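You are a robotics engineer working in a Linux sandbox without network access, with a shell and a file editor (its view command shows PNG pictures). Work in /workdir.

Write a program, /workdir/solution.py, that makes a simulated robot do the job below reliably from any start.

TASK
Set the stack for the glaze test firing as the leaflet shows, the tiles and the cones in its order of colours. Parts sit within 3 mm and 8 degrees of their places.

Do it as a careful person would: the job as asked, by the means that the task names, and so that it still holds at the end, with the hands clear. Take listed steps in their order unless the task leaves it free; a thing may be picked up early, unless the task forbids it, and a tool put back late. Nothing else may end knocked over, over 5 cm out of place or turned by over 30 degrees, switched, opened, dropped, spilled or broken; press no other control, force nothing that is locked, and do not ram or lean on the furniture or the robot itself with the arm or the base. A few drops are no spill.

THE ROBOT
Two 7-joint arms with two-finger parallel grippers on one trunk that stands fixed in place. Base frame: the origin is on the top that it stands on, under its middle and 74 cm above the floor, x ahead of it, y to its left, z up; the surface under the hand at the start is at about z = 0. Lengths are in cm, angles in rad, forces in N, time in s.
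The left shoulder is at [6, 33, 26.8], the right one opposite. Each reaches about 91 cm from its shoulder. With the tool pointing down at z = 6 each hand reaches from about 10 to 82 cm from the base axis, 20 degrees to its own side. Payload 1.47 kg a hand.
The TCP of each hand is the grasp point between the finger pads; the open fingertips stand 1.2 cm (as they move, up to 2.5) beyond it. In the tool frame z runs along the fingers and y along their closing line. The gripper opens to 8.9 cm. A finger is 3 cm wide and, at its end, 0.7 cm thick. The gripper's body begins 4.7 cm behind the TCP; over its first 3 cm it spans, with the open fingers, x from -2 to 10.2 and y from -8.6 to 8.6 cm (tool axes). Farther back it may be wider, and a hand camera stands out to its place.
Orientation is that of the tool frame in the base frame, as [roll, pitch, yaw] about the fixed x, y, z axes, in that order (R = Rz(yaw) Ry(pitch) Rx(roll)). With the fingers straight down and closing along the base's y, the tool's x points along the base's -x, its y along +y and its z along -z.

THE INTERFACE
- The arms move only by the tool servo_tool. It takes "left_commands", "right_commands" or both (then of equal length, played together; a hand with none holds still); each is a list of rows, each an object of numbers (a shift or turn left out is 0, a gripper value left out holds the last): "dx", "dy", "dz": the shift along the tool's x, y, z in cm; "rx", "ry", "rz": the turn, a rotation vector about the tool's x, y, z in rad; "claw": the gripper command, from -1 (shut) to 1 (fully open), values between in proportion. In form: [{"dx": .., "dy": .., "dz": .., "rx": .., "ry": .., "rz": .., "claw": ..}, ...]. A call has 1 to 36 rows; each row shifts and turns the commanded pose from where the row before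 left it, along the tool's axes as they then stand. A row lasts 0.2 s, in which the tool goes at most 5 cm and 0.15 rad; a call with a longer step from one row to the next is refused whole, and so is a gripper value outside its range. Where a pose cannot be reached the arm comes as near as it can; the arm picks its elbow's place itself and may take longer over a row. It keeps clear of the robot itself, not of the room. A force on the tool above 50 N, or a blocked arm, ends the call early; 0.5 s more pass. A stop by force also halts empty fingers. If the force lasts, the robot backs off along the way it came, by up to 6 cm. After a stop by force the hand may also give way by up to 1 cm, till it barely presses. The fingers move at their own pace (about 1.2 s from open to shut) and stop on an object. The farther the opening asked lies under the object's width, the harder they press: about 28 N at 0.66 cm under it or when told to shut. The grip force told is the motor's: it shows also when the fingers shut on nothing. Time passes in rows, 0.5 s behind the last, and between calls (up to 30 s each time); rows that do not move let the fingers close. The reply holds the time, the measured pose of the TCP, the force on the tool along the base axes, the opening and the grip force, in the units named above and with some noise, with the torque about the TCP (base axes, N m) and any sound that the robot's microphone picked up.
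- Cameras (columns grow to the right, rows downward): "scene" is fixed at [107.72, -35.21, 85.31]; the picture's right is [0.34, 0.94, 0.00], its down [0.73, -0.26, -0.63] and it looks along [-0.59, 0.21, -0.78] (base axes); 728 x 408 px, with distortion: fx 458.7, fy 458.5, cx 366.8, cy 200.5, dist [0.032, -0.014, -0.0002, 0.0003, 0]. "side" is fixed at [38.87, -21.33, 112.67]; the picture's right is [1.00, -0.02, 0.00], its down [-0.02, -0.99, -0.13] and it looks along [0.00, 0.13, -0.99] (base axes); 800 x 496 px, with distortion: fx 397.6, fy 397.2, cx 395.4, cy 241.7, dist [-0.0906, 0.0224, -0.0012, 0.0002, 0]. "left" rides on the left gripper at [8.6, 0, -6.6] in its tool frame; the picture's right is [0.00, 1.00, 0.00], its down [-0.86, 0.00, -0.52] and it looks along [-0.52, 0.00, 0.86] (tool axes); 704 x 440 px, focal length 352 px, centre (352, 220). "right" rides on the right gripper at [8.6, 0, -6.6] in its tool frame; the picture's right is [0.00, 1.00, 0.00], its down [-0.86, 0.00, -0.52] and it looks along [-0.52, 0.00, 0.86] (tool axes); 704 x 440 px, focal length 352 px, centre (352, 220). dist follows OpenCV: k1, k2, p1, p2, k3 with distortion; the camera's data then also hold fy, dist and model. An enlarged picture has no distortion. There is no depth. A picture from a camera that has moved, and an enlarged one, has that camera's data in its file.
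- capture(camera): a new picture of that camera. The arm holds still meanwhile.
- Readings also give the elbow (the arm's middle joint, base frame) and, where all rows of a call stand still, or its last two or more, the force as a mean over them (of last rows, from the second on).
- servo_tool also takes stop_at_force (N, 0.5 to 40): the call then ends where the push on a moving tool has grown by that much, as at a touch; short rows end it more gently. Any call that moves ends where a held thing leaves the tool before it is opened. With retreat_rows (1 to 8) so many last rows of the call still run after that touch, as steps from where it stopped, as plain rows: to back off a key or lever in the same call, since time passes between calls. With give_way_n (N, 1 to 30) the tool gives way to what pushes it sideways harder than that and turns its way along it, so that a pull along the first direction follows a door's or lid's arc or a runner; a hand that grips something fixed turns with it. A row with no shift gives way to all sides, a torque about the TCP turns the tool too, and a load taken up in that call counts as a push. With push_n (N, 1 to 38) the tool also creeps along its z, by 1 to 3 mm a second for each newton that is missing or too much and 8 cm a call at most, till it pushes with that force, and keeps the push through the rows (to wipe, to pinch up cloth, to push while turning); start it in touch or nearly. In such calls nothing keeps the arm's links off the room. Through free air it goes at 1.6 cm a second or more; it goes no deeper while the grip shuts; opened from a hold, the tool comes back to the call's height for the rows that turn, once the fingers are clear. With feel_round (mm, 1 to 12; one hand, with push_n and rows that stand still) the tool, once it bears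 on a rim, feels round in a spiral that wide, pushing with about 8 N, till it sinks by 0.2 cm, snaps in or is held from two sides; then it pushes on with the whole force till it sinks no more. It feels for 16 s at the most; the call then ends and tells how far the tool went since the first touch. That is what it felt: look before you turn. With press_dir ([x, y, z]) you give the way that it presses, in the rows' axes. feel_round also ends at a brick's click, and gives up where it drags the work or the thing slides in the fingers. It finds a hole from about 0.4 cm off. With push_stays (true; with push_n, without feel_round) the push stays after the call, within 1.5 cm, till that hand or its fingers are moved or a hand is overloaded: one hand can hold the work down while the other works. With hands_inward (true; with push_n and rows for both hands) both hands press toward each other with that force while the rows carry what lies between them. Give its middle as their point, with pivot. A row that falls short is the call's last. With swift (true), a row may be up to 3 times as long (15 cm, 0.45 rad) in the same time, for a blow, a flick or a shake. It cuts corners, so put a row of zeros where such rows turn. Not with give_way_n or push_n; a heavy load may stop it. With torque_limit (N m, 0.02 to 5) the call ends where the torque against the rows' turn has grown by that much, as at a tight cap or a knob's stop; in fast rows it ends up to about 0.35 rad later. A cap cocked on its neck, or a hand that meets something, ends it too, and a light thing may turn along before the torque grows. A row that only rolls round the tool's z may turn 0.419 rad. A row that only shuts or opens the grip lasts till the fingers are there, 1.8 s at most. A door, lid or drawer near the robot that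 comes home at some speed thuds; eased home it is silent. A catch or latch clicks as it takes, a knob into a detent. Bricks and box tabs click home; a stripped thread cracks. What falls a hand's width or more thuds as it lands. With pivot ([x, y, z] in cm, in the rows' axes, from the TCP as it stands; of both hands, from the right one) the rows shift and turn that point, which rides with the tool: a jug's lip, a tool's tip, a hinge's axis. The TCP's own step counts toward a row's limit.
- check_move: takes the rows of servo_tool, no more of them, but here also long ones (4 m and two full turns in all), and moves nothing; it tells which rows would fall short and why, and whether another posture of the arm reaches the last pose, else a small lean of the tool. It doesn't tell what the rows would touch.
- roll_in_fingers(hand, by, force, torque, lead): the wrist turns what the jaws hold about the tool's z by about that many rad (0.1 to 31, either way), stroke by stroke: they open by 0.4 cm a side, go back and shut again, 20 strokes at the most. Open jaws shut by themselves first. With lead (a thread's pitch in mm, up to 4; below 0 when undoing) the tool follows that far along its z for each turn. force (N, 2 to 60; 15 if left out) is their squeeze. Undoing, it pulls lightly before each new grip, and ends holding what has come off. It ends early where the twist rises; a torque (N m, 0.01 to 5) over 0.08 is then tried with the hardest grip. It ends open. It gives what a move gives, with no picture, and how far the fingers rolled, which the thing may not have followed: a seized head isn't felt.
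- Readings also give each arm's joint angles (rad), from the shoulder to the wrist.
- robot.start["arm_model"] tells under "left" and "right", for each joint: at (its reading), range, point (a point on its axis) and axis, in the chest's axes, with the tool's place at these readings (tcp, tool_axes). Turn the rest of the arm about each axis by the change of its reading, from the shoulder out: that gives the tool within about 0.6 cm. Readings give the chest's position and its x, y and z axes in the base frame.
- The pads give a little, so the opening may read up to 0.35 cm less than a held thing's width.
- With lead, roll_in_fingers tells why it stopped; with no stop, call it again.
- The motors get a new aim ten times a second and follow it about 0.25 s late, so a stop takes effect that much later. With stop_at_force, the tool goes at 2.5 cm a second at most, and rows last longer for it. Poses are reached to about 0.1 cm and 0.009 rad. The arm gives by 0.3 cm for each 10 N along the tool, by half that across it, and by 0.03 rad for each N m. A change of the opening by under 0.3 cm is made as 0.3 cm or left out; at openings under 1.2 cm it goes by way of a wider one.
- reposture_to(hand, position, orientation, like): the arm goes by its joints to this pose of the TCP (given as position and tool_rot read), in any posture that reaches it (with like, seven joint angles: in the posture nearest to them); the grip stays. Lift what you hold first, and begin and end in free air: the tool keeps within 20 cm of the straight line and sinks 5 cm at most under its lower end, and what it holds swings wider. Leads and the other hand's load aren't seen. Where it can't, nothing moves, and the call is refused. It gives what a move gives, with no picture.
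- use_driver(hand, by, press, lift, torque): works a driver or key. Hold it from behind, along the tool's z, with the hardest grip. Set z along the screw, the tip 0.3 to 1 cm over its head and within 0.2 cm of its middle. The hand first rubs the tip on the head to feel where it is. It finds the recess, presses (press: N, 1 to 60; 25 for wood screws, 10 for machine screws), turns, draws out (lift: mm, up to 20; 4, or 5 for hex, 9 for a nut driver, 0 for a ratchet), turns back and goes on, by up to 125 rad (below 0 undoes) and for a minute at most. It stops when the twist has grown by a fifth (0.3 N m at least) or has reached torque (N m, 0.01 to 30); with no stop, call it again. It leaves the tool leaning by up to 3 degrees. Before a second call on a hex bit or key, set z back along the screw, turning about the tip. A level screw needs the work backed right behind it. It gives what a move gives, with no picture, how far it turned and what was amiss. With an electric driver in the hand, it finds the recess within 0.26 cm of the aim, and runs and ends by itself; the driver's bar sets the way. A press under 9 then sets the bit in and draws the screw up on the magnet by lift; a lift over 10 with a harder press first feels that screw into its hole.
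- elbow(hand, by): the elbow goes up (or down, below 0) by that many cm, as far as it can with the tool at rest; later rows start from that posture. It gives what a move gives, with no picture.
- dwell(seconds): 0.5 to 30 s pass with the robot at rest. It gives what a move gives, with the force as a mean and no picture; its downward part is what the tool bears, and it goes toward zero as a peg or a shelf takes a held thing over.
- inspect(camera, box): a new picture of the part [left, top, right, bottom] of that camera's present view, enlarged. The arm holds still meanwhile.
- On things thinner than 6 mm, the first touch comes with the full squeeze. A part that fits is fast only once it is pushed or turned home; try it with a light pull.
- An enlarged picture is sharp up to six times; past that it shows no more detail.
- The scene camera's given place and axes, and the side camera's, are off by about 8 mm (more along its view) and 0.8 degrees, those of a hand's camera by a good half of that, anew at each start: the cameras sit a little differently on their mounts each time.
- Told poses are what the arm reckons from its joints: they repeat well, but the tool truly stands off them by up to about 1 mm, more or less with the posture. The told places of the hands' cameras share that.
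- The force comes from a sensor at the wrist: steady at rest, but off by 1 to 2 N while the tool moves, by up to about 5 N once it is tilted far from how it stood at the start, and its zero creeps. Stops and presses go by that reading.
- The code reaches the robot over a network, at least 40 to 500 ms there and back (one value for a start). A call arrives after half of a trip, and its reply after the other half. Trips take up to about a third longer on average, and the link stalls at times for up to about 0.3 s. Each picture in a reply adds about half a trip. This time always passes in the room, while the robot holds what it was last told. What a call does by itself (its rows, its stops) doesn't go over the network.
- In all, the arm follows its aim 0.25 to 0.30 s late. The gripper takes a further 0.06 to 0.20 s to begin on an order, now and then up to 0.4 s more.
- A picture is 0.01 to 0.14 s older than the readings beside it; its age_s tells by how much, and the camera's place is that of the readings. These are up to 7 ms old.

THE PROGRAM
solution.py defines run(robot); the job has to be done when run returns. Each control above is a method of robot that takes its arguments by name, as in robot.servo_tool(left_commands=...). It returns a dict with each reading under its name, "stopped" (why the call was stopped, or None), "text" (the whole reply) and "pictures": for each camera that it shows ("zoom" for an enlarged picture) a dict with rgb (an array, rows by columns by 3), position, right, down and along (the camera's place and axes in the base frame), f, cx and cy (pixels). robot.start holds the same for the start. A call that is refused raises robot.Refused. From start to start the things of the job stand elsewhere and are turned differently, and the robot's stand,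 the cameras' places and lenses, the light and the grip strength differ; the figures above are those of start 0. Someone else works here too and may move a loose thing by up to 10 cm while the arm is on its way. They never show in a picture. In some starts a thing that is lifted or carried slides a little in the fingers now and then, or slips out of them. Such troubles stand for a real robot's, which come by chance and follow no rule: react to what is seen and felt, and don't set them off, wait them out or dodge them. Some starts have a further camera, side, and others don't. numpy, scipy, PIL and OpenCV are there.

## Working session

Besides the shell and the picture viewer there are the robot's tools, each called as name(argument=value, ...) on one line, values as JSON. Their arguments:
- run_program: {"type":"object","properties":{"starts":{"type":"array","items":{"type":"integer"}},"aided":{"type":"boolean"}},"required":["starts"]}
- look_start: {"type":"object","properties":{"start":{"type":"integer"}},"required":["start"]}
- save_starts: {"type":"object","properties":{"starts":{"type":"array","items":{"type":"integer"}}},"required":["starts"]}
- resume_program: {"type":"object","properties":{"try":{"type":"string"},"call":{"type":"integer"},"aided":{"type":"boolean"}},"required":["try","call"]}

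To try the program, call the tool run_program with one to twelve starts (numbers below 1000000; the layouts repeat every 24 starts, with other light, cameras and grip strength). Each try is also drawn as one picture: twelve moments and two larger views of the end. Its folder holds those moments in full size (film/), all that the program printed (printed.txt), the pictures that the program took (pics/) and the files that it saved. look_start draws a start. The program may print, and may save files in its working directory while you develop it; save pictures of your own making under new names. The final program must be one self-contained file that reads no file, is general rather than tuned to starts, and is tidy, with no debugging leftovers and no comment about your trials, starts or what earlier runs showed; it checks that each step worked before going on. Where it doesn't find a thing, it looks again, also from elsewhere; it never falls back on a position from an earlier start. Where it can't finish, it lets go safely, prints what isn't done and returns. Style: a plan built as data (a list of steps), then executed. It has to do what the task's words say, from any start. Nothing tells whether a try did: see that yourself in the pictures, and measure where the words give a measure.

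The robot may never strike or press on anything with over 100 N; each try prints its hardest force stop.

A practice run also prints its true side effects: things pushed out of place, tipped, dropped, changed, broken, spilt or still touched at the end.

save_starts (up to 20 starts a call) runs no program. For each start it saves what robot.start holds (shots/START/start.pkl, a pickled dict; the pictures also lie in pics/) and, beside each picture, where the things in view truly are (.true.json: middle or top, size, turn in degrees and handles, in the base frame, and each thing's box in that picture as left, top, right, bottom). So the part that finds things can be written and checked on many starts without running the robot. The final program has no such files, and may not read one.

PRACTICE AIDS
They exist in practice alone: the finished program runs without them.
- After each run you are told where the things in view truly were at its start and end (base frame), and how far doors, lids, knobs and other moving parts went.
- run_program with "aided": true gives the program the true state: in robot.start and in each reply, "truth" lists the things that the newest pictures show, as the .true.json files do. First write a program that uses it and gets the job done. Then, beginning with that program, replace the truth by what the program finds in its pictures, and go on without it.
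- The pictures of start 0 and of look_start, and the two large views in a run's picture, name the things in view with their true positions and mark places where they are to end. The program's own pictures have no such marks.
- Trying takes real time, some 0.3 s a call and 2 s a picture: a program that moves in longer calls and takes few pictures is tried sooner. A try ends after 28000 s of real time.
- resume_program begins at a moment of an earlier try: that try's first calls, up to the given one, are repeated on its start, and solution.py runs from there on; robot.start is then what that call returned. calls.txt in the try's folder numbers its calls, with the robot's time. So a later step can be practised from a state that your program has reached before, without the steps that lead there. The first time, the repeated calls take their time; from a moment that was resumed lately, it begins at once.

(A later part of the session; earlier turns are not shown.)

```bash
cd /workdir && cat src/30_parts.py src/40_view.py
```

```text
# --------------------------------------------------------------------------- the things

# Points along the edges of convex patches: the edge's direction, its two faces, and the
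# middle, number and colour of its patch.
Edges = namedtuple("Edges", "points lines faces middles patches colours")


def edges_of(patches):
    rows = []
    for number, (colour, corners) in enumerate(patches):
        middle = corners.mean(0)
        if np.ptp(corners[:, 2]) == 0:
            corners = np.vstack([corners, middle - (0, 0, 0.002)])
        hull = ConvexHull(corners)
        spacing = max(0.25, np.ptp(corners, axis=0).max() / 40)
        for face, k in itertools.product(range(len(hull.simplices)), range(3)):
            faces = hull.equations[[face, hull.neighbors[face, k]]]
            if face < hull.neighbors[face, k] and faces[0, :3] @ faces[1, :3] < 0.9995:
                a, b = corners[np.delete(hull.simplices[face], k)]
                count = max(1, round(length(b - a) / spacing))
                rows += [(a + (b - a) * (n + 0.5) / count, (b - a) / length(b - a), faces, middle,
                          number, colour or "") for n in range(count)]
    return Edges(*map(np.array, zip(*rows)))


# Where the jaws take a thing: a point between the pads, its width there along y, and how
# much worse this is than the best place.
Hold = namedtuple("Hold", "point width cost", defaults=[0])


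class Kind:
    """The shape of a thing, with its origin in the middle of its foot.

    pieces and marks are (colour, corners), and bulk is what takes up room if the pieces do
    not. turns counts the turns about z that leave it the same (0: it is round); stands is its
    pose before the job.
    """

    def __init__(self, name, pieces, marks=(), turns=2, holds=(), stands=at(), count=1, bulk=()):
        self.name, self.turns, self.holds = name, turns, holds
        self.stands, self.count = stands, count
        self.solids = [Solid(corners) for corners in bulk or [corners for _, corners in pieces]]
        self.edges = edges_of([*pieces, *marks])
        self.corners = np.vstack([corners for _, corners in pieces])
        self.height = self.corners[:, 2].max()
        self.middle = np.array([0, 0, self.height / 2])
        self.radius = length(self.corners - self.middle).max()
        self.patches = [(colour, corners) for colour, corners in (*pieces, *marks) if colour]


class Thing:
    """A thing of some kind at a pose."""

    def __init__(self, kind, pose):
        self.kind, self.pose = kind, pose

    @property
    def middle(self):
        return self.pose[:3, :3] @ self.kind.middle + self.pose[:3, 3]

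    @property
    def solids(self):
        return [solid.moved(self.pose) for solid in self.kind.solids]


def solids_of(things):
    return [solid for thing in things for solid in thing.solids]


def triangle(side, z, x=0.0, y=0.0):
    return ring(side / np.sqrt(3), z, x, y, corners=3, start=np.pi / 2)


BAR = (0.0, -0.2)
DOTS = [(0.0, 6.2), (-8.3, -6.2), (8.3, -6.2)]
SLOTS = [(-4.9, 0.0), (0.0, 0.0), (4.9, 0.0)]
SOCKETS = [(-3.2, -0.27), (0.0, -0.27), (3.2, -0.27)]

BOTTOM_SHELF = Kind(
    "bottom shelf", [(None, slab(22, 18, (0, 1.6)))],
    [("white", slab(22, 18, (1.6,))), ("tan", slab(15.4, 3.8, (1.6,)) + (*BAR, 0))]
    + [("tan", ring(1.8, 1.6, x, y)) for x, y in DOTS], turns=1)
TOP_SHELF = Kind(
    "top shelf", [(None, slab(20.5, 16, (0, 0.9)))], [("white", slab(20.5, 16, (0.9,)))],
    stands=at(z=2.8))
SETTER = Kind(
    "setter", [("cream", slab(15, 3.4, (0, 2)))],
    [(None, slab(3.7, 0.9, (2.0,), x)) for x, _ in SLOTS],
    holds=[Hold((x, 0, 1.45), 3.4, abs(x)) for x in (0, -2.5, 2.5, -5, 5)])
TILES = {colour: Kind(
    f"{colour} tile", [(colour, slab(3.55, 0.77, (2.15, 5.95))), (None, slab(3.55, 0.77, (0, 2.15)))],
    holds=[Hold((0, 0, 3.9), 0.8)], stands=at(z=0.6)) for colour in ("red", "green", "blue")}
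PROP = Kind(
    "prop", [("cream", cylinder(1.5, 0, 5)), (None, cylinder(0.72, 5, 5.85))], turns=0,
    holds=[Hold((0, 0, 3.5), 3.0)], count=3)
EXTENSION = Kind(
    "extension", [("tan", cylinder(1.5, 0, 2.8))], [(None, ring(0.78, 2.8))], turns=0,
    holds=[Hold((0, 0, 1.6), 3.0), Hold((0, 0, 2.2), 3.0, 4)], count=3)
PLAQUE = Kind(
    "plaque", [("orange", slab(10.5, 3.6, (0, 1.6)))],
    [(None, triangle(2.04, 1.6, x, y)) for x, y in SOCKETS], turns=1,
    holds=[Hold((x, 0, 1.35), 3.6, abs(x)) for x in (0, -2, 2, -4, 4)])
CONES = {colour: Kind(
    f"{colour} cone", [(colour, np.vstack([triangle(1.8, 0), triangle(1.8, 2.5), triangle(0.7, 6)]))],
    turns=3, holds=[Hold((0, 0.26, 2.55), 1.56), Hold((0, 0.2, 3.7), 1.35, 25)]) for colour in ("yellow", "pink", "grey")}
CUP = Kind(
    "cup", [("teal", np.vstack([ring(2.49, 0), ring(2.72, 5.4)]))], [(None, ring(2.28, 5.4))], turns=0,
    holds=[Hold((0, 0, 3.2), 5.4)])
RACK = Kind("tile rack", [("brown", slab(18, 4.5, (0, 1.9)))])
CONE_STAND = Kind("cone stand", [("brown", slab(13, 3.8, (0, 2.3)))])
SHELF_REST = Kind("shelf rest", [("brown", slab(9.4, 10.2, (0, 2.8)))])
SHEET = np.array([(x, y, z) for x in (-21.05, 21.05) for y, z in ((0, 0.45), (15.05, 26.55))])
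LEAFLET = Kind(
    "leaflet", [("white", np.vstack([SHEET, SHEET.mean(0) + (0, 0.01, 0)]))], turns=1,
    bulk=[np.vstack([SHEET, box((-21, 21), (0, 20), (0,))])])
# The sheet's axes from its top left corner, and where on it the tiles and cones are drawn.
SHEET_AXES = frame(spin(0, -2.094), SHEET[1])
DRAWN_TILES = [(24.4, 6.0), (26.0, 6.35), (27.6, 6.65)]
DRAWN_CONES = [(16.4, 23.3), (17.4, 23.45), (18.45, 23.6)]


# ------------------------------------------------------------------------------ pictures

# Each material's spread in hue, and its tones from light to shade as redness, yellowness
# and log brightness, all taken against the table's.
COLOURS = {
    "table": (0.009, [(0.02, 0.008, 0.2), (-0.012, -0.006, -0.05), (0.003, 0.02, -0.8)]),
    "white": (0.008, [(0.02, -0.025, 0.7), (0.028, -0.012, 0.25)]),
    "cream": (0.009, [(0.033, 0.018, 0.6), (0.042, 0.038, 0.15), (0.06, 0.09, -0.3)]),
    "tan": (0.012, [(0.08, 0.08, 0.45), (0.09, 0.11, 0.05), (0.125, 0.18, -0.5)]),
    "brown": (0.016, [(0.11, 0.05, -0.1), (0.12, 0.09, -0.5), (0.17, 0.13, -1.1)]),
    "orange": (0.018, [(0.19, 0.155, 0.3), (0.22, 0.19, 0), (0.3, 0.27, -0.7)]),
    "red": (0.025, [(0.33, 0.15, -0.1), (0.36, 0.18, -0.5), (0.47, 0.25, -0.9)]),
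    "green": (0.025, [(-0.16, 0.02, 0), (-0.2, 0.04, -0.6)]),
    "blue": (0.03, [(-0.07, -0.29, 0.1), (-0.1, -0.31, -0.5)]),
    "yellow": (0.025, [(0.06, 0.24, 0.2), (0.1, 0.32, -0.4)]),
    "pink": (0.02, [(0.16, -0.01, 0.3), (0.21, 0.06, -0.2), (0.29, 0.1, -0.6)]),
    "grey": (0.01, [(0.008, -0.055, -0.2), (0.015, -0.02, -0.7), (0.028, 0.01, -0.95)]),
    "teal": (0.02, [(-0.11, -0.12, 0), (-0.14, -0.12, -0.6)]),
    "black": (0.02, [(0.02, -0.03, -1.3), (0.03, 0.02, -2)]),
}
TONE_LOW, TONE_STEP, TONE_BINS = np.array([(-0.28, -0.38, -2), (0.005, 0.005, 0.15), (160, 150, 21)])


def tones(rgb):
    """Redness, yellowness and log brightness of pixels."""
    red, green, blue = np.moveaxis(rgb + 4, -1, 0)
    total = red + green + blue
    return np.stack([(red - green) / total, (red + green - 2 * blue) / (2 * total),
                     np.log(total / 3)], -1)


def colour_chances():
    """For each material, the chance that a pixel in each bin of tones shows it."""
    grid = (np.indices(TONE_BINS.astype(int)).reshape(3, -1).T + 0.5) * TONE_STEP + TONE_LOW
    weights = {}
    for colour, (spread, line) in COLOURS.items():
        scale = np.array([spread, spread, 0.2])
        nearest = np.inf
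        for a, b in itertools.pairwise(line / scale):
            offset = grid / scale - a
            share = (offset @ (b - a) / length(b - a) ** 2).clip(0, 1)
            nearest = np.minimum(nearest, length(offset - share[:, None] * (b - a)))
        weights[colour] = (1 + nearest ** 2 / 8) ** -6
    total = sum(weights.values()) + 3e-4
    return {colour: (weight / total).astype(np.float32) for colour, weight in weights.items()}


CHANCES = colour_chances()


class Screens:
    """Solids and spheres that may stand in a line of sight."""

    def __init__(self, solids=(), centres=np.zeros((0, 3)), radii=np.zeros(0)):
        self.solids, self.centres, self.radii = list(solids), centres, radii
        self.low, self.high = np.reshape([(s.low, s.high) for s in solids], (-1, 2, 3)).swapaxes(0, 1)

    def hide(self, eye, points, grown=0.1):
        rays, centres = points - eye, self.centres - eye
        far = length(rays)[:, None]
        along = (rays @ centres.T / far).clip(0, far)
        hidden = (length(centres) ** 2 - along ** 2 < self.radii ** 2).any(1)
        near = ((self.low < np.maximum(points.max(0), eye) + 0.2)
                & (self.high > np.minimum(points.min(0), eye) - 0.2))
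        for index in np.flatnonzero(near.all(1)):
            hidden |= self.solids[index].hides(eye, points, grown)
        return hidden


class Camera:
    """What stays the same in a camera's pictures: its seat on its mount and its colour cast."""

    def __init__(self):
        self.pose, self.table = np.eye(4), None

    def balance(self, views):
        """Takes the table's colour from the space ahead of the robot."""
        ahead = box(np.arange(0, 70), np.arange(-40, 40), (0,))
        rgb = np.vstack([pick(view.rgb, view.project(ahead[view.sees(ahead)])[0]) for view in views])
        rgb = rgb[(rgb.min(1) > 25) & (rgb[:, 2] < 1.05 * rgb[:, 1])]
        if len(rgb) > 100:
            tone = tones(rgb) / (0.022, 0.022, 0.6)
            greenness = 0.3 * tone[:, 1] - tone[:, 0]
            near = np.abs(greenness - np.percentile(greenness, 88)) < 0.3
            for _ in range(4):
                near = length(tone - np.median(tone[near], axis=0)) < 1
            self.table = np.median(rgb[near], axis=0)


def pick(image, pixels):
    """The image's values at pixels (..., 2), interpolated."""
    flat = pixels.reshape(-1, 2).astype(np.float32)
    rows = np.resize(flat, (len(flat) // 1000 + 1, 1000, 2))
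    values = cv2.remap(image, rows, None, cv2.INTER_LINEAR, borderMode=cv2.BORDER_REPLICATE)
    values = values.reshape((-1,) + image.shape[2:])[:len(flat)]
    return values.reshape(pixels.shape[:-1] + image.shape[2:]).astype(np.float32)


class View:
    """A picture and the robot as it stood then. Its pose is the error of the arm's reckoning."""

    def __init__(self, picture, camera, screens):
        self.camera, self.screens, self.pose = camera, screens, np.eye(4)
        axes = np.c_[picture["right"], picture["down"], picture["along"]]
        self.told = frame(Rotation.from_matrix(axes).as_matrix(), picture["position"])
        self.focal = np.array([picture["f"], picture.get("fy", picture["f"])])
        self.centre = np.array([picture["cx"], picture["cy"]]) - 0.5
        self.rgb = picture["rgb"]
        if "dist" in picture:
            lens = np.r_[np.c_[np.diag(self.focal), self.centre], [(0, 0, 1)]]
            self.rgb = cv2.undistort(self.rgb, lens, np.array(picture["dist"]))

    @property
    def eye(self):
        return self.told @ self.camera.pose @ self.pose

    def bins(self):
        """The bin of each pixel's tone."""
        rgb = cv2.GaussianBlur(self.rgb.astype(np.float32), (0, 0), 0.8)
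        tone = tones(rgb * np.float32(self.camera.table.mean() / self.camera.table))
        usual = np.log(self.camera.table.mean())
        table = (length(tone[..., :2]) < 0.012) & (np.abs(tone[..., 2] - usual) < 0.7)
        tone[..., 2] -= np.median(tone[table, 2]) if table.mean() > 0.03 else usual
        index = ((tone - TONE_LOW) / TONE_STEP).clip(0, TONE_BINS - 1).astype(np.int32)
        return np.ravel_multi_index(np.moveaxis(index, -1, 0), TONE_BINS.astype(int)).astype(np.int32)

    def chance(self, colour, pixels):
        """The chance that the pixels show that material."""
        return pick(chance_map(self, colour), pixels)

    def project(self, points):
        """The pixels of points, and their depths."""
        local = apply(inverse(self.eye), points)
        return local[..., :2] / local[..., 2:].clip(0.1) * self.focal + self.centre, local[..., 2]

    def frames(self, points):
        pixels, depth = self.project(points)
        size = np.array(self.rgb.shape[1::-1])
        return (depth > 2) & (pixels > 4).all(-1) & (pixels < size - 5).all(-1)

    def sees(self, points, *screens):
        seen = self.frames(points)
        for screen in (self.screens, *screens):
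            if seen.any():
                seen[seen] = ~screen.hide(self.eye[:3, 3], points[seen])
        return seen


@functools.lru_cache(maxsize=32)
def chance_map(view, colour):
    return CHANCES[colour][view.bins]
```

```bash
cd /workdir && cat src/45_fit.py src/50_space.py
```

```text
# ------------------------------------------------------------ finding and measuring things

def edges_in_view(view, kind, pose, screens, outline_only=False):
    """The edge points of a thing that a view shows: their numbers, their places, their
    outward normals in the picture, and the share of the outline that they make up."""
    edges, eye = kind.edges, view.eye
    local = (inverse(pose) @ eye)[:3, 3]
    facing = (edges.faces[..., :3] @ local + edges.faces[..., 3] > 0).sum(1)
    if outline_only:
        index = np.flatnonzero((facing == 1) & (edges.colours != ""))
        index = index[::len(index) // 90 + 1]
    else:
        sharp = np.sum(edges.faces[:, 0, :3] * edges.faces[:, 1, :3], axis=1) < 0.6
        index = np.flatnonzero((facing == 1) | (facing == 2) & sharp)
    whole = len(index)
    for solid in kind.solids:
        index = index[~solid.hides(local, edges.points[index], -0.02)]
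    index = index[view.sees(apply(pose, edges.points[index]), screens)]
    across = np.cross(edges.points[index] - local, edges.lines[index])
    across *= np.sign(np.sum(across * (local - edges.middles[index]), axis=1))[:, None]
    normals = across @ pose[:3, :3].T @ eye[:3, :2]
    normals /= length(normals)[:, None] + 1e-9
    colours = np.where(facing[index] == 1, edges.colours[index], "")
    return index, apply(pose, edges.points[index]), normals, colours, len(index) / max(whole, 1)


def match(kind, pose, shifts, views, screens, slack):
    """How well the colours in the views agree with the pose after each shift; 1 at best."""
    total, weight = np.zeros(len(shifts)), 0.15
    for view in views:
        index, points, normals, colours, share = edges_in_view(view, kind, pose, screens, True)
        if len(index) < 6:
            continue
        inward = apply(pose, kind.edges.middles[index]) - points
        pixels, depth = view.project(points + shifts[:, None])
        outer = pixels + normals * np.maximum(2.5, slack * view.focal[0] / depth.clip(2))[..., None]
        depths = np.minimum(np.where(index % 2, 1.5, 4) * slack / length(inward), 0.5)
        inner = view.project(points + inward * depths[:, None] + shifts[:, None])[0]
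        agreement = np.zeros(depth.shape)
        for colour in set(colours):
            own = colours == colour
            agreement[:, own] = view.chance(colour, inner[:, own]) - view.chance(colour, outer[:, own])
        total += share * agreement.mean(1)
        weight += share
    return total / weight


def trace(view, pixels, normals, colours, reach):
    """How far along each normal the nearest strong edge lies (pixels), and how clear it is."""
    step = max(0.5, reach / 10)
    offsets = np.arange(-int(reach / step) - 5, int(reach / step) + 6) * step
    line = pixels[:, None] + offsets[:, None] * normals[:, None]
    aside = normals[:, None, ::-1] * (-1.3, 1.3)
    rgb = pick(view.rgb, np.stack([line - aside, line, line + aside])).mean(0)
    contrast = rgb @ np.array([(0.33, 0.34, 0.33), (1.2, -1.2, 0), (0, 1, -1)]).T
    slope = length(gaussian_filter1d(contrast, max(1.0, 0.9 / step), axis=1, order=1)) / step
    merit = np.sqrt(slope) * np.exp(-(offsets / reach) ** 2 / 2)
    for colour in set(colours) - {""}:
        own = colours == colour
        chance = view.chance(colour, line[own])
        merit[own] *= 0.4 + (np.roll(chance, 5, axis=1) - np.roll(chance, -5, axis=1)).clip(0)
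    peak = (slope > np.roll(slope, 1, axis=1)) & (slope >= np.roll(slope, -1, axis=1))
    merit *= peak & (np.abs(offsets) <= reach)
    best, rows = merit.argmax(1).clip(1, len(offsets) - 2), np.arange(len(pixels))
    before, top, after = (slope[rows, best + k] for k in (-1, 0, 1))
    finer = (after - before) / (2 * (2 * top - before - after).clip(1e-6))
    clear = ((top * max(1, step) - 1.2) / 3).clip(0, 1) * (merit[rows, best] > 0)
    return offsets[best] + step * finer.clip(-0.5, 0.5), clear


def freedom(spreads, about=np.eye(4)):
    """The twists by which a pose may be off, from six spreads along and about some axes."""
    axes, point = about[:3, :3], about[:3, 3]
    return np.block([[axes, np.cross(point, axes.T).T], [np.zeros((3, 3)), axes]]) * spreads


def on_table(thing, shift, turn, height=0.05):
    """The freedom of a thing that lies on something level."""
    spreads = (shift, shift, height, 0, 0, turn if thing.kind.turns or thing.pose[2, 2] < 0.9 else 0)
    return freedom(spreads, inverse(thing.pose) @ at(*thing.middle))


def fit(things, views, others, freedoms, reaches=(0.6, 0.3, 0.15)):
    """Moves the things, views and cameras in freedoms until the edges meet those seen.

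    Returns for each thing the share of its visible edge points that were met, and their count.
    """
    slots = {block: slice(6 * n, 6 * n + 6) for n, block in enumerate(freedoms)}
    state, support = np.zeros(6 * len(slots)), {}
    for reach in reaches:
        rows, misses, weights, scales, owners = [np.zeros((0, len(state)))], [[]], [[]], [[]], []
        for thing in things:
            screens = Screens(solids_of({*things, *others} - {thing}))
            for view in views:
                index, points, normals, colours, _ = edges_in_view(view, thing.kind, thing.pose, screens)
                if len(index) < 3:
                    continue
                pixels, depth = view.project(points)
                size = depth / view.focal[0]
                miss, clear = trace(view, pixels, normals, colours, max(2.5, reach / np.median(size)))
                local = apply(inverse(view.eye), points)
                pull = np.c_[normals, -np.sum(normals * local[:, :2], axis=1) / depth]
                own = pull @ view.eye[:3, :3].T @ thing.pose[:3, :3]
                by_view = -np.c_[pull, np.cross(local, pull)]
                row = np.zeros((len(index), len(state)))
                for block, slope in ((thing, np.c_[own, np.cross(thing.kind.edges.points[index], own)]),
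                                     (view, by_view), (view.camera, by_view)):
                    if block in slots:
                        row[:, slots[block]] = slope @ freedoms[block]
                rows.append(row)
                misses.append(miss * size)
                weights.append(clear * np.where((colours == "") & (reach > 0.35), 0.2, 1))
                scales.append(np.hypot(0.025, 0.6 * size))
                owners += [thing] * len(index)
        rows, misses, weights, scales = map(np.concatenate, (rows, misses, weights, scales))
        step = np.zeros(len(state))
        for blur in reach * np.array([1, 0.5, 0.25, 0.1, 0.1]):
            trust = weights / (1 + (misses - rows @ step) ** 2 / (scales ** 2 + blur ** 2)) ** 2
            weighted = rows.T * trust / (2 * scales) ** 2
            step = np.linalg.solve(weighted @ rows + np.eye(len(state)), weighted @ misses - state)
        state += step
        for block, slot in slots.items():
            block.pose = block.pose @ twist(freedoms[block] @ step[slot])
        met = weights * np.exp(-((misses - rows @ step) / scales) ** 2 / 4)
        for thing in things:
            own = np.array([owner is thing for owner in owners], bool)
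            support[thing] = Support(met[own].sum() / (own.sum() + 3), own.sum())
    return support


Support = namedtuple("Support", "share count")


def grid(step, count):
    """Level shifts on a square grid."""
    steps = np.arange(-count, count + 1) * step
    return box(steps, steps, (0,))


def search(kind, pose, views, others, spread, turns):
    """The best match for the pose, after level shifts up to spread and those turns about
    the upright through its middle, as (score, thing)."""
    screens = Screens(solids_of(others))
    thing = Thing(kind, pose)
    views = [view for view in views if view.frames(apply(pose, kind.corners)).any()]
    for step in spread / 5 / 3 ** np.arange(2 + (spread > 6)):
        shifts, pivot = grid(step, 5), at(*thing.middle)
        poses = [pivot @ at(yaw=turn) @ inverse(pivot) @ thing.pose for turn in turns]
        scores = np.array([match(kind, p, shifts, views, screens, 0.7 * step) for p in poses])
        turn, shift = np.unravel_index(scores.argmax(), scores.shape)
        thing.pose = at(*shifts[shift]) @ poses[turn]
        turns = np.arange(-2, 3) * (turns[1] - turns[0]) / 2.5 if len(turns) > 1 else [0]
    return scores.max(), thing


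def all_turns(kind, pose):
    """Turns about the upright that cover every look of a thing that lies like this."""
    count = kind.turns if pose[2, 2] > 0.9 else 1
    return np.arange(0, 2 * np.pi / count - 0.01, np.pi / 15) if count else [0.0]


def settle(thing, views, others):
    """Fits a thing's edges, also with the turns that its colours do not tell apart."""
    upright = thing.pose[2, 2] > 0.9
    turns = {PLAQUE: (0, np.pi)}.get(thing.kind, (0,))
    if thing.kind.turns == 3 and upright:
        turns = np.arange(4) * np.pi / 6
    results, others = [], [other for other in others if other is not thing]
    reaches = [reach for reach in (2, 1.2, 0.6, 0.3, 0.15, 0.15) if reach < max(1, thing.kind.radius / 10)]
    for turn in turns:
        trial = Thing(thing.kind, thing.pose @ at(yaw=turn))
        freedoms = {trial: on_table(trial, 2, 0.5, 0.05 if upright else 0.2)}
        results.append((fit([trial], views, others, freedoms, reaches)[trial], trial.pose))
    support, thing.pose = max(results, key=lambda result: result[0].share)
    return support


def chart(colour, views, area):
    """How much the views agree that each point of a grid has that colour."""
    votes, seen = np.zeros(area.shape[:2]), np.full(area.shape[:2], 0.3)
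    coarse = area[1::3, 1::3]
    for view in views:
        sees = np.uint8(view.sees(coarse.reshape(-1, 3)).reshape(coarse.shape[:2]))
        sees = cv2.resize(sees, area.shape[1::-1], interpolation=cv2.INTER_NEAREST)
        votes += sees * view.chance(colour, view.project(area)[0])
        seen += sees
    return votes / seen


def spots(kind, stand, turns, views, area):
    """The places in an area (a grid of points) where a thing's colours gather, best first."""
    steps = np.array([area[1, 0] - area[0, 0], area[0, 1] - area[0, 0]])[:, :2]
    half = int((length(apply(stand, kind.corners)[:, :2]).max() + 2.5) / length(steps[0]))
    cells = np.moveaxis(np.mgrid[-half:half + 1, -half:half + 1], 0, -1) @ steps
    fields, charts = np.zeros((len(turns), *area.shape[:2])), {}
    for colour, corners in kind.patches:
        corners = apply(stand, corners)
        key = colour, corners[:, 2].mean().round(1)
        if key not in charts:
            charts[key] = chart(colour, views, area + (0, 0, key[1]))
        for field, turn in zip(fields, turns):
            sides = ConvexHull(apply(at(yaw=turn), corners)[:, :2]).equations
            outside = (cells @ sides[:, :2].T + sides[:, 2]).max(-1)
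            inner, outer = outside < 0.2, (outside > 0.5) & (outside < 2.5)
            stencil = inner / inner.sum() - outer / outer.sum()
            field += cv2.filter2D(charts[key], -1, stencil, borderType=cv2.BORDER_CONSTANT)
    field = fields.max(0) / len(kind.patches)
    peaks = (field > 0.12) & (field == cv2.dilate(field, np.ones((7, 7))))
    return area[peaks][np.argsort(-field[peaks])]


def overlaps(thing, solids):
    """Whether the core of a thing lies in any of the solids."""
    core = apply(thing.pose, (thing.kind.corners + thing.kind.middle) / 2)
    return nearest(solids, np.vstack([core, thing.middle]), 1).min() < -0.1


def find(kind, stands, views, others, area, count=1, turns=None):
    """The best matches in the area for things of a kind that lie in one of these ways."""
    matches = []
    larger = solids_of(other for other in others if other.kind.radius >= kind.radius)
    for stand in stands:
        angles = turns or all_turns(kind, stand)
        places = spots(kind, stand, angles, views, area)
        off_the_robot = nearest(views[0].screens.solids, places + (0, 0, 0.5), 2) > 0.8
        poses = [at(*place) @ stand for place in places[off_the_robot]]
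        poses = [pose for pose in poses if not overlaps(Thing(kind, pose), larger)]
        matches += [search(kind, pose, views, others, max(1.5, 0.3 * kind.radius), angles)
                    for pose in poses[:count + 3]]
    found = []
    for score, thing in sorted(matches, key=lambda pair: -pair[0])[:count + 3]:
        if score > 0.25:
            support = settle(thing, views, others)
            if support.share > 0.3 and not overlaps(thing, solids_of(others)):
                found.append((score + support.share, thing))
    best = []
    note("   ", kind.name, [(*t.pose[:2, 3].round(), round(s, 2)) for s, t in found])  #D
    for score, thing in sorted(found, key=lambda pair: -pair[0]):
        if len(best) < count and not overlaps(thing, solids_of(best)):
            thing.score = score  #D
            best.append(thing)
    return best
# ------------------------------------------------------------------------ room to move in

TRAVEL_ROOM = 2.0       # kept around the hand and its load on free moves
TIGHT_ROOM = 0.15       # kept around the fingers beside a part
ARM_ROOM = 1.2          # kept around the arm's links on top of either
LOW_ELBOW = 1.2         # past this lean of the upper arm the robot raises its elbow by itself
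FAR = 5.0               # more room than this does not matter

# The camera mast between the arms, and the space behind the robot's table.
MAST = [Solid(corners) for corners in (
    cylinder(5.1, 0, 4.2, corners=12), cylinder(3.8, 4, 7.2, corners=12),
    box((-11, 7.7), (-3, 3), (6.8, 9.7)),
    np.vstack([ring(2.3, 9, x=-1, corners=8), ring(2.3, 70, x=-15.6, corners=8)]),
    box((-24, 8), (-10, 10), (62, 100)))]
BEHIND = Solid(box((-100, -28), (-100, 100), (-1, 32)))


def wall_solids(wall):
    """The wall and the shelf on it, from the pose of the table's back edge (x into the wall)."""
    return [Solid(box(xs, (-200, 200), zs)).moved(wall)
            for xs, zs in (((1, 100), (-10, 200)), ((-21, 100), (71, 200)))]


def nearest(solids, points, reach):
    """Each point's distance from the solids, up to that reach."""
    distance = np.full(len(points), float(reach))
    order = np.argsort(points[:, 2])
    x, y, z = points[order].T
    for solid in solids:
        low, high = solid.low - reach, solid.high + reach
        a, b = np.searchsorted(z, (low[2], high[2]))
        near = order[a:b][(x[a:b] > low[0]) & (x[a:b] < high[0])
                          & (y[a:b] > low[1]) & (y[a:b] < high[1])]
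        if len(near):
            distance[near] = np.minimum(distance[near], solid.distance(points[near]))
    return distance


class Space:
    """The room that an arm has among solids, above a floor and beside the other arm's spheres.

    load is what the hand holds, as a thing in the tool's axes.
    """

    def __init__(self, arm, solids, spheres, width, load=None, floor=0.0):
        self.arm, self.solids, self.spheres, self.floor, self.load = arm, solids, spheres, floor, load
        self.points, self.extra = hand_skin(round(width, 1))
        self.bulk = HAND_SOLIDS[:3]
        if load:
            more = skin(load.solids, max(1.2, load.kind.radius / 6))
            self.points, self.extra = np.vstack([self.points, more]), np.r_[self.extra, 0 * more[:, 0]]
            self.bulk = self.bulk + load.solids
        self.peaks = np.vstack([s.corners[::len(s.corners) // 9 + 1] for s in solids])

    def hand_room(self, tools):
        points = apply(tools, self.points)
        room = nearest(self.solids + self.arm.column, points.reshape(-1, 3), TRAVEL_ROOM + 1)
        room = np.minimum(room.reshape(points.shape[:2]), points[..., 2] - self.floor) - self.extra
        pose, peak = np.nonzero(length(self.peaks - tools[:, None, :3, 3]) < 25)
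        local = np.einsum("nji,nj->ni", tools[pose, :3, :3], self.peaks[peak] - tools[pose, :3, 3])
        room = room.min(1)
        np.minimum.at(room, pose, nearest(self.bulk, local, TRAVEL_ROOM + 1))
        return room

    def arm_room(self, q):
        centres, tools = self.arm.spheres(q)
        links, radii = self.arm.links, self.arm.radii
        outer = centres[:, links < 7]
        room = nearest(self.solids, outer.reshape(-1, 3), FAR + 7).reshape(outer.shape[:2])
        room = np.minimum(room, outer[..., 2] - self.floor * (links[links < 7] > 4))
        room = (room - radii[links < 7]).min(1)
        outer = centres[:, (links > 4) & (links < 7)]
        column = self.arm.column[0].distance(outer.reshape(-1, 3)).reshape(outer.shape[:2])
        room = np.minimum(room, column.min(1) - 5)
        if self.load:
            corners = apply(tools @ self.load.pose, self.load.kind.corners[:8])
            centres = np.concatenate([centres, corners], 1)
            links, radii = np.r_[links, [7] * 8], np.r_[radii, [1] * 8]
        for these, (those, sizes) in (
                (links > 0, self.spheres),
                (links > 5, (centres[:, links < 4], radii[links < 4] - 1)),
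                (links > 6, (centres[:, links == 4], radii[links == 4] - 1))):
            apart = length(centres[:, these, None] - those[..., None, :, :])
            room = np.minimum(room, (apart - radii[these, None] - sizes).min((1, 2)))
        return room - ARM_ROOM

    def room(self, q):
        room = self.arm_room(q)
        free = room > -2
        if free.any():
            room[free] = np.minimum(room[free], self.hand_room(self.arm.tool(q[free])))
        return room

    def lean(self, tools):
        """How far a shelf in the hand leans; any other load may lean as it likes."""
        if not self.load or self.load.kind is not TOP_SHELF:
            return np.zeros(len(tools))
        return np.arccos((tools @ self.load.pose)[:, 2, 2].clip(-1, 1))

    def passable(self, starts, ends):
        """Which of these straight moves of the joints are clear and keep to the arm's rules."""
        first, last = self.arm.tool(starts)[:, :3, 3], self.arm.tool(ends)[:, :3, 3]
        rooms = np.c_[self.room(starts), self.room(ends)] - 0.3
        sweep = np.abs(ends - starts) @ (40, 40, 30, 30, 15, 15, 8)
        good = np.ones(len(starts), bool)
        for parts in 2 ** np.arange(1, 8):
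            index = np.repeat(np.flatnonzero(good & (sweep / parts > 1.5)), parts // 2)
            if not len(index):
                break
            share = np.resize(np.arange(1, parts, 2) / parts, len(index))[:, None]
            q = starts[index] + share * (ends - starts)[index]
            tools, a, b = self.arm.tool(q), first[index], last[index]
            tcp = tools[:, :3, 3]
            along = np.sum((tcp - a) * (b - a), axis=1) / (length(b - a) ** 2 + 1e-6)
            fine = ((length(tcp - a - along.clip(0, 1)[:, None] * (b - a)) < 16)
                    & (tcp[:, 2] > np.minimum(a[:, 2], b[:, 2]) - 3.5) & (self.lean(tools) < 0.14))
            good[index[~fine]] = False
            needed = (rooms[index] + 0.05 * sweep[index, None] * np.c_[share, 1 - share]).min(1)
            index, q, needed = (a[good[index]] for a in (index, q, needed))
            if len(index):
                good[index[self.room(q) < needed.clip(max=TRAVEL_ROOM)]] = False
        return good

    def raised(self, q, height):
        tools = self.arm.tool(q)
        for share in (0.25, 0.5, 0.75, 1):
            q = self.arm.follow(q, at(z=height * share) @ tools, 1)
        return q

    def waypoints(self, start, goal, spread, random):
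        """Free postures scattered round the way between two postures."""
        ends = np.array([start, goal])
        high = [self.raised(ends, height) for height in (6, 12, 22)]
        share = random.uniform(0, 1, (90, 1)).round(1)
        q = high[1][0] + share * (high[1][1] - high[1][0]) + random.normal(0, spread, (90, 7))
        for _ in range(4 if self.load and self.load.kind is TOP_SHELF else 0):
            loads = self.arm.tool(q) @ self.load.pose
            level = frame(spin(2, np.arctan2(loads[:, 1, 0], loads[:, 0, 0])), loads[:, :3, 3])
            q = self.arm.follow(q, level @ inverse(self.load.pose), 2)
        q = np.vstack([*high, q])
        q = q[(self.arm.room_in_joints(q) > 0.12) & (self.lean(self.arm.tool(q)) < 0.05)
              & (np.abs(q[:, 1]) < max(LOW_ELBOW, *np.abs(ends[:, 1])))]
        return q[self.room(q) > TRAVEL_ROOM + 0.4] if len(q) else q

    def route(self, start, goal, random, direct=True):
        """Postures that lead from start to goal by clear moves, or None."""
        if direct and self.passable(start[None], goal[None])[0]:
            return [goal]
        trees = [[(0.0, [start])], [(0.0, [goal])]]
        tried = {(0, 0)}
        for spread in (0.15, 0.3, 0.45, 0.6, 0.8, 0.5, 1.0, 0.7, 1.2):
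            samples = self.waypoints(start, goal, spread, random)
            for tree in trees if len(samples) else ():
                costs, tips = np.array([c for c, _ in tree]), np.array([p[-1] for _, p in tree])
                prices = travel_time(samples[:, None], tips)
                parents = (prices + 0.2 * costs).argmin(1)
                for n in np.flatnonzero(self.passable(tips[parents], samples)):
                    cost, path = tree[parents[n]]
                    tree.append((cost + prices[n, parents[n]], path + [samples[n]]))
            (out, a), (back, b) = ((np.array([c for c, _ in t]), np.array([p[-1] for _, p in t]))
                                   for t in trees)
            joins = travel_time(a[:, None], b)
            ranking = np.argsort(joins * 2 + out[:, None] + back, axis=None)
            pairs = (divmod(int(n), len(b)) for n in ranking)
            pairs = list(itertools.islice((pair for pair in pairs if pair not in tried), 80))
            tried.update(pairs)
            i, j = np.reshape(pairs, (-1, 2)).T.astype(int)
            joined = self.passable(a[i], b[j]) if pairs else np.zeros(0, bool)
            if joined.any():
                best = np.where(joined, joins[i, j] + out[i] + back[j], np.inf).argmin()
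                return self.shortened(trees[0][i[best]][1] + trees[1][j[best]][1][::-1], direct)
        return None

    def shortened(self, path, direct):
        """The path without its start and without the postures that can be left out."""
        path, kept, here = np.array(path), [], 0
        while here < len(path) - 1:
            clear = self.passable(np.tile(path[here], (len(path) - here - 1, 1)), path[here + 1:])
            clear[-1] &= direct or here > 0
            here += 1 + max(np.flatnonzero(clear), default=0)
            kept.append(path[here])
        return kept


def travel_time(a, b):
    """About how many seconds a move between postures takes."""
    change = np.abs(a - b)
    return 1.2 * change.any(-1) + 0.8 * change.max(-1) + 0.5 * change @ (1, 1, 0.8, 0.8, 0.5, 0.5, 0.1)
```

```bash
cd /workdir && cat src/55_grips.py src/60_rig.py src/75_planner.py src/99_run.py dev.py build.py
```

```text
# ------------------------------------------------------------------- grips and approaches

PLAY = 1.4              # the jaws open this much wider than the part
STAND_OFF = 7.0         # a look from close by is taken this far back along the fingers
SHELF_LEAN = 0.44       # a low shelf is raised to this lean before it leaves its rest
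# How far the jaws are tilted to get under a low shelf, how far they then reach over its
# edge, and the cost of that.
WEDGES = [(0.72, 2.7, 0), (0.84, 2.5, 2), (0.96, 2.25, 8)]

# tool is the tool's pose in the part's axes while the part is carried.
Grip = namedtuple("Grip", "tool width cost wedge bite", defaults=[0, 0])
# A way of meeting a part at a pose. grip is the grip, turned by one of the part's symmetries;
# empty and loaded are the tool's poses from the part outward, and the postures are those at
# their ends.
Station = namedtuple("Station", "cost grip empty loaded opening empty_posture loaded_posture")


def shelf_grips():
    """Grips on the top shelf's edges: square ones that start as a wedge, and level ones."""
    for side, half, offsets in ((0, 10.25, (0, 2.6, 5.2)), (np.pi / 2, 8, (0, 2.3, 4.5, 7))):
        offsets = {sign * offset for offset in offsets for sign in (1, -1)}
        styles = [(0, *wedge) for wedge in WEDGES] + [(skew, 0, 3.4, 3 * abs(skew)) for skew in (-0.7, 0, 0.7)]
        for offset, roll, (skew, wedge, bite, cost) in itertools.product(
                offsets, (np.pi / 2, -np.pi / 2), styles):
            axes = pointing(side + skew - roll, 0, roll)
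            edge = spin(2, side) @ (-half, offset, 0.45)
            tool = frame(axes, edge + axes[:, 2] * (bite - fingertip_reach(0.9)))
            yield Grip(tool, 0.9, cost + 0.7 * abs(offset), wedge, bite)


@functools.cache
def grips_of(kind):
    """The ways to hold a part, the plainest first."""
    grips = list(shelf_grips()) if kind is TOP_SHELF else []
    for hold, tilt in itertools.product(kind.holds, np.radians(np.arange(-75, 46, 15))):
        for yaw in (0, np.pi) if kind.turns in (1, 3) else (0,):
            axes = pointing(yaw, tilt)
            pad = (0.8 * np.sign(tilt), 0, fingertip_reach(hold.width) - (0.8 if tilt else 1.0))
            cost = hold.cost + 5 * abs(tilt) + 3 * tilt ** 2
            grips.append(Grip(frame(axes, hold.point - axes @ pad), hold.width, cost))
    return sorted(grips, key=lambda grip: grip.cost)


def symmetries(kind):
    count = kind.turns or 24
    return frame(spin(2, np.arange(count) * 2 * np.pi / count))


def rise_of(kind):
    """How far a part is lifted straight up, to be clear of where it sits."""
    return 2.5 if kind is not TOP_SHELF else 1.5


def lies_low(kind, pose):
    """Whether this is a shelf that lies too low for a level hand."""
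    return kind is TOP_SHELF and pose[2, 3] < 6


def ways(kind, pose, grip):
    """The tool's poses from a part outward, empty and loaded, and the opening to come with."""
    tool = pose @ grip.tool
    if kind is not TOP_SHELF:
        above = at(z=rise_of(kind)) @ tool
        way = [tool, above, above @ at(z=-STAND_OFF / 2), above @ at(z=-STAND_OFF)]
        return way, way, grip.width + PLAY
    if not lies_low(kind, pose):
        loaded = [at(z=z) @ tool for z in (0, rise_of(kind), 3.5, 6)]
        return [tool @ at(z=-z) for z in (0, 3, 6, 9)], loaded, grip.width + PLAY
    return shelf_pickup(pose, grip)


def shelf_pickup(pose, grip):
    """The ways for a low shelf.

    The tilted jaws wedge its edge, and flatten as they raise it about the far end of its rest.
    """
    inward = grip.tool[:3, 2]
    ahead = frame(np.c_[inward, np.cross((0, 0, 1), inward), (0, 0, 1)])
    tool, ahead = inverse(ahead) @ grip.tool, pose @ ahead
    edge, hinge = (-10.25, 4.7) if abs(inward[0]) > 0.7 else (-8, 5.1)

    def jaws(lean, wedge, play=0.0):
        """The tool and its opening when the shelf leans, and the jaws stand at an angle to it."""
        width = (0.9 + grip.bite * max(0, np.sin(wedge))) / np.cos(wedge) + play
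        tilted = spin(1, wedge)
        tcp = tilted @ (grip.bite - fingertip_reach(width), 0, width / 2 - play / 5) + (edge, tool[1, 3], 0)
        raised = ahead @ at(hinge) @ frame(spin(1, lean)) @ at(-hinge)
        return raised @ frame(tilted @ tool[:3, :3], tcp), width

    entry, opening = jaws(0, grip.wedge, 1.0)
    shares = np.linspace(0, 1, 7)
    arc = [jaws(SHELF_LEAN * share, (grip.wedge + 0.03) * (1 - share ** 1.4) - 0.03)[0] for share in shares]
    level = at(z=13) @ pose @ grip.tool
    loaded = arc + [at(z=3) @ arc[-1], between(at(z=3) @ arc[-1], level, 0.5), level]
    return [entry @ at(z=-z) for z in (0, 3, 6.5, 10)], loaded, opening


def stations(kind, pose, grip, space_for):
    """The stations at which an arm can meet a part with that grip, the cheapest first.

    space_for(width, load, also) gives the arm's space without the part, plus the things in also.
    """
    if lies_low(kind, pose) and not grip.wedge:
        return []
    grips = [grip._replace(tool=turn @ grip.tool) for turn in symmetries(kind)]
    empty, loaded, opening = map(np.array, zip(*(ways(kind, pose, g) for g in grips)))
    bare = space_for(opening[0], None, [Thing(kind, pose)])
    full = space_for(grip.width, Thing(kind, inverse(grip.tool)), [])
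    arm = bare.arm
    rooms = [space.hand_room(way.reshape(-1, 4, 4)).reshape(way.shape[:2]) for space, way in (
        (bare, empty), (full, loaded[:, -3:]), (space_for(grip.width, None, []), loaded[:, :-3]))]
    hand_room = np.hstack(rooms).min(1)
    usable = np.flatnonzero((hand_room > TIGHT_ROOM) & (rooms[0][:, -1] > 1) & (rooms[1][:, -1] > 1))
    index, q = arm.postures(empty[usable, 0], max(32, 200 // len(grips)))
    if not len(index):
        return []
    index, room = usable[index], bare.arm_room(q)
    index, q, room = index[room > 0], q[room > 0], room[room > 0]
    slack, ends, swing = arm.room_in_joints(q), [], 0
    for way, space in ((empty, bare), (loaded, full)):
        end = q
        for n in range(1, way.shape[1] if len(q) else 0):
            end = arm.follow(end, way[index, n])
            missed = np.maximum(*gap(arm.tool(end), way[index, n])) > 0.02
            slack = np.minimum(slack, arm.room_in_joints(end) - missed)
            room = np.minimum(room, space.arm_room(end))
        ends.append(end)
        swing = swing + np.abs(end - q).max(1)
    cost = (grip.cost + 3 * swing + 25 * (0.4 - slack).clip(0) + 1.5 * (4 - room).clip(0)
            + 8 * (0.7 - hand_room[index]).clip(0) + 15 * (np.abs(q[:, 1]) - LOW_ELBOW).clip(0))
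    good = np.flatnonzero((slack > 0.1) & (room > 0))
    return [Station(cost[n], grips[index[n]], empty[index[n]], loaded[index[n]], opening[0],
                    ends[0][n], ends[1][n]) for n in good[np.argsort(cost[good])][:150]]


# ----------------------------------------------------------------------- driving the arms

class Rig:
    """The arms and cameras, with their latest readings and what each hand holds."""

    def __init__(self, robot):
        self.robot, self.readings = robot, dict(robot.start)
        self.arms = {hand: Arm(robot.start, hand) for hand in HANDS}
        self.cameras = {name: Camera() for name in ("scene", *HANDS)}
        self.loads = dict.fromkeys(HANDS)

    def call(self, control, **arguments):
        try:
            reply = getattr(self.robot, control)(**arguments)
        except self.robot.Refused as refusal:
            raise Trouble(f"the robot refused: {refusal}") from refusal
        self.readings.update(reply)
        return reply

    def tool(self, hand):
        return frame(Rotation.from_euler("xyz", self.readings[f"{hand}_tool_rot"]).as_matrix(),
                     self.readings[f"{hand}_position"])

    def posture(self, hand):
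        return self.readings[f"{hand}_joint angles"] * self.arms[hand].sign

    def width(self, hand):
        return float(np.clip(self.readings[f"{hand}_width"], 0, FULL_OPENING))

    def screens(self, hand=None, posture=None):
        """The robot as it stands, or with one arm in another posture."""
        solids, centres, radii = list(MAST), [], []
        for name, arm in self.arms.items():
            q = posture if name == hand else self.posture(name)
            tool = arm.tool(q) if name == hand else self.tool(name)
            gripper = finger_solids(round(self.width(name), 1)) + HAND_SOLIDS[:2]
            solids += arm.column + [solid.moved(tool) for solid in gripper]
            centres.append(arm.spheres(q[None])[0][0, arm.links < 7])
            radii.append(arm.radii[arm.links < 7])
        return Screens(solids, np.vstack(centres), np.concatenate(radii))

    def view(self, name, picture=None):
        picture = picture or self.call("capture", camera=name)["pictures"][name]
        return View(picture, self.cameras[name], self.screens())

    def jaws(self, hand, width):
        """Opens or shuts the jaws to a width; with 0 they grip."""
        self.call("servo_tool", **{f"{hand}_commands": [{"claw": 2 * width / FULL_OPENING - 1}]})

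    def glide(self, hand, poses, pace, guard=None):
        """Moves the tool through the poses, pace cm a row. Returns why it stopped, or None."""
        rows, here = [], self.tool(hand)
        for pose in poses:
            distance, angle = gap(here, pose)
            count = max(1, int(np.ceil(max(distance / pace, angle / min(0.12, 0.06 * pace)))))
            path = [between(here, pose, n / count) for n in range(count + 1)]
            for a, b in itertools.pairwise(path):
                step = inverse(a) @ b
                values = (*step[:3, 3], *rotation_vector(step[:3, :3]))
                rows.append(dict(zip(("dx", "dy", "dz", "rx", "ry", "rz"), map(float, values))))
            here = pose
        options = {"stop_at_force": guard} if guard else {}
        for n in range(0, len(rows), 36):
            stopped = self.call("servo_tool", **{f"{hand}_commands": rows[n:n + 36]}, **options)["stopped"]
            if stopped:
                return stopped
        return None

    def swing(self, hand, posture):
        """Moves the arm by its joints. Returns why it stopped, or None."""
        arm = self.arms[hand]
        tool = arm.tool(posture)
        return self.call("reposture_to", hand=hand, position=tool[:3, 3].tolist(),
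                         orientation=Rotation.from_matrix(tool[:3, :3]).as_euler("xyz").tolist(),
                         like=(posture * arm.sign).tolist())["stopped"]


# ---------------------------------------------------------------------- planning a transfer

# way holds the postures that the arm will pass through; goal is where the thing ends.
Transfer = namedtuple("Transfer", "cost hand source target goal way")


class Planner:
    """Plans how a thing gets to a pose while the other things stay where they are."""

    def __init__(self, bench, thing, things):
        self.bench, self.thing, self.kind, self.things = bench, thing, thing.kind, things
        self.grips, self.known = grips_of(thing.kind), {}

    def space(self, hand, width, load=None, also=()):
        return self.bench.space(hand, width, load, [*self.things, *also], alone=True)

    def stations(self, pose, hand, number):
        key = pose.tobytes(), hand, number
            self.known[key] = stations(self.kind, pose, self.grips[number], functools.partial(self.space, hand))

    def candidates(self, start, goal, onward):
        """The cheapest pairs of stations at which one arm can take the thing and set it down."""
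        options = []
        for number, hand in itertools.product(range(len(self.grips)), HANDS):
            if len(options) > 12 and self.grips[number].cost + 12 > min(o.cost for o in options):
                break
            if not all(self.stations(pose, hand, number) for pose in ((goal, start) if onward else (start, goal))):
                continue
            sources, targets = self.stations(start, hand, number), self.stations(goal, hand, number)
            starts, ends = (np.array([s.loaded_posture for s in group]) for group in (sources, targets))
            reach = travel_time(np.array([s.empty_posture for s in sources]), self.bench.rig.posture(hand))
            costs = (travel_time(starts[:, None], ends) + np.c_[0.6 * reach + [s.cost for s in sources]]
                     + [t.cost for t in targets])
            for _ in range(5):
                i, j = np.unravel_index(costs.argmin(), costs.shape)
                if costs[i, j] < np.inf:
                    options.append(Transfer(costs[i, j], hand, sources[i], targets[j], goal, None))
                costs[np.ix_(length(starts - starts[i]) < 1.5, length(ends - ends[j]) < 1.5)] = np.inf
        return sorted(options, key=lambda option: option.cost)

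    def routed(self, options, start):
        """The first of the transfers for which there are clear routes, or None."""
        for option in options[:14]:
            hand, source = option.hand, option.source
            load = Thing(self.kind, inverse(source.grip.tool))
            legs = [(self.space(hand, source.grip.width, load),
                     source.loaded_posture, option.target.loaded_posture),
                    (self.space(hand, source.opening, None, [Thing(self.kind, start)]),
                     self.bench.rig.posture(hand), source.empty_posture)]
            way = []
            for space, begin, end in legs:
                route = space.route(begin, end, self.bench.random)
                if not route:
                    break
                way += [np.linspace(a, b, 8) for a, b in itertools.pairwise([begin, *route])]
            else:
                return option._replace(way=np.vstack(way))
        return None

    def direct(self, goal):
        return self.routed(self.candidates(self.thing.pose, goal, False), self.thing.pose)

    def parking_places(self, goal, keep_off=()):
        """Poses at which the thing can stand for a while: on the table, or a shelf on its props."""
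        if self.kind is TOP_SHELF:
            return [goal @ at(0, -1.5, yaw=turn) for turn in np.radians((0, 30, -30, 60, -60, 90, 45, -45, 75, -75))]
        places = self.bench.table.area(3)[3:-3, 3:-3].reshape(-1, 3)
        room = nearest(MAST + solids_of(self.things), places + (0, 0, 1), 20) - self.kind.radius
        for point in keep_off:
            room = np.minimum(room, length(places - point) - 18)
        reach = np.array([length((places - arm.shoulder)[:, :2]) for arm in self.bench.rig.arms.values()])
        costs = (np.abs(reach.min(0) - 40) + 0.3 * reach.max(0) + 5 * (9 - room).clip(0)
                 + 0.2 * length(places - self.thing.middle))
        costs[(room < 2) | (reach.min(0) < 20)] = np.inf
        poses = []
        while len(poses) < 16 and costs.min() < np.inf:
            best = places[costs.argmin()]
            poses += [at(*best, self.bench.random.uniform(-np.pi, np.pi)) for _ in range(2)]
            costs[length(places - best) < 8] = np.inf
        return poses

    def by_way_of_parking(self, goal):
        """A transfer to a place from which another one leads to the goal, or None."""
        pairs = []
        for place in self.parking_places(goal):
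            first = self.candidates(self.thing.pose, place, False)
            second = first and self.candidates(place, goal, True)
            if second:
                pairs.append((first[0].cost + second[0].cost, place, first, second))
            if len(pairs) > 3:
                break
        for _, place, first, second in sorted(pairs, key=lambda pair: pair[0]):
            transfer = self.routed(second, place) and self.routed(first, self.thing.pose)
            if transfer:
                return transfer
        return None
def run(robot):
    bench = Bench(Rig(robot))
    try:
        bench.survey()
        note([k.name for k in bench.read_order(TILES, DRAWN_TILES) + bench.read_order(CONES, DRAWN_CONES)])
    finally:
        import pickle
        pickle.dump(dict(things=[(t.kind.name, t.pose) for t in bench.things], table=bench.table and (bench.table.edge, bench.table.low, bench.table.high), cams={n: (c.pose, c.table) for n, c in bench.rig.cameras.items()}, views=[v.pose for v in bench.views]), open("survey.pkl", "wb"))


import pickle as _pickle, time as _time, traceback as _tb
_log = open("log.txt", "w", buffering=1)
_now = {"n": 0, "t": 0}
np.set_printoptions(precision=3, suppress=True, linewidth=200, legacy="1.25")
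def note(*a): print(f"[{_now['n']} t{_now['t']:.0f} c{_time.process_time():.0f}]", *a, file=_log)
_print = print
def print(*a, **k):
    _print(*a, **k)
    if not k: note("PRINT", *a)
_run = run
def run(robot):
    rec = open("rec.pkl", "wb")
    def strip(r): return {k: ({n: {a: b for a, b in p.items() if a != "rgb"} for n, p in v.items()} if k == "pictures" else v) for k, v in r.items()}
    _pickle.dump(("start", {}, strip(robot.start)), rec)
    class Spy:
        Refused = robot.Refused; start = robot.start
        def __getattr__(self, name):
            def f(**k):
                try: r = getattr(robot, name)(**k)
                except robot.Refused as e:
                    _pickle.dump((name, k, str(e)), rec); rec.flush(); note("REFUSED", name, e); raise
                _now["n"] += 1; _now["t"] = r.get("t", _now["t"]); _now["truth"] = r.get("truth", _now.get("truth"))
                _pickle.dump((name, k, strip(r)), rec); rec.flush()
                if r.get("stopped"): note("STOPPED", name, r["stopped"])
                return r
            return f
    t = _time.time()
    try: _run(Spy())
    except Exception:
        note(_tb.format_exc()); _print(_tb.format_exc()[-400:])
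    _print(f"sim {_now['t']:.0f} real {_time.time() - t:.0f} cpu {_time.process_time():.0f} calls {_now['n']}")
import glob,sys
s=''.join(open(f).read() for f in sorted(glob.glob('/workdir/src/*.py')))
if 'final' in sys.argv: s=''.join(l for l in s.splitlines(True) if not l.rstrip().endswith('#D'))
else: s+=open('/workdir/dev.py').read()
open('/workdir/solution.py','w').write(s); compile(s,'solution.py','exec'); print(len(s.splitlines()),'lines')
```

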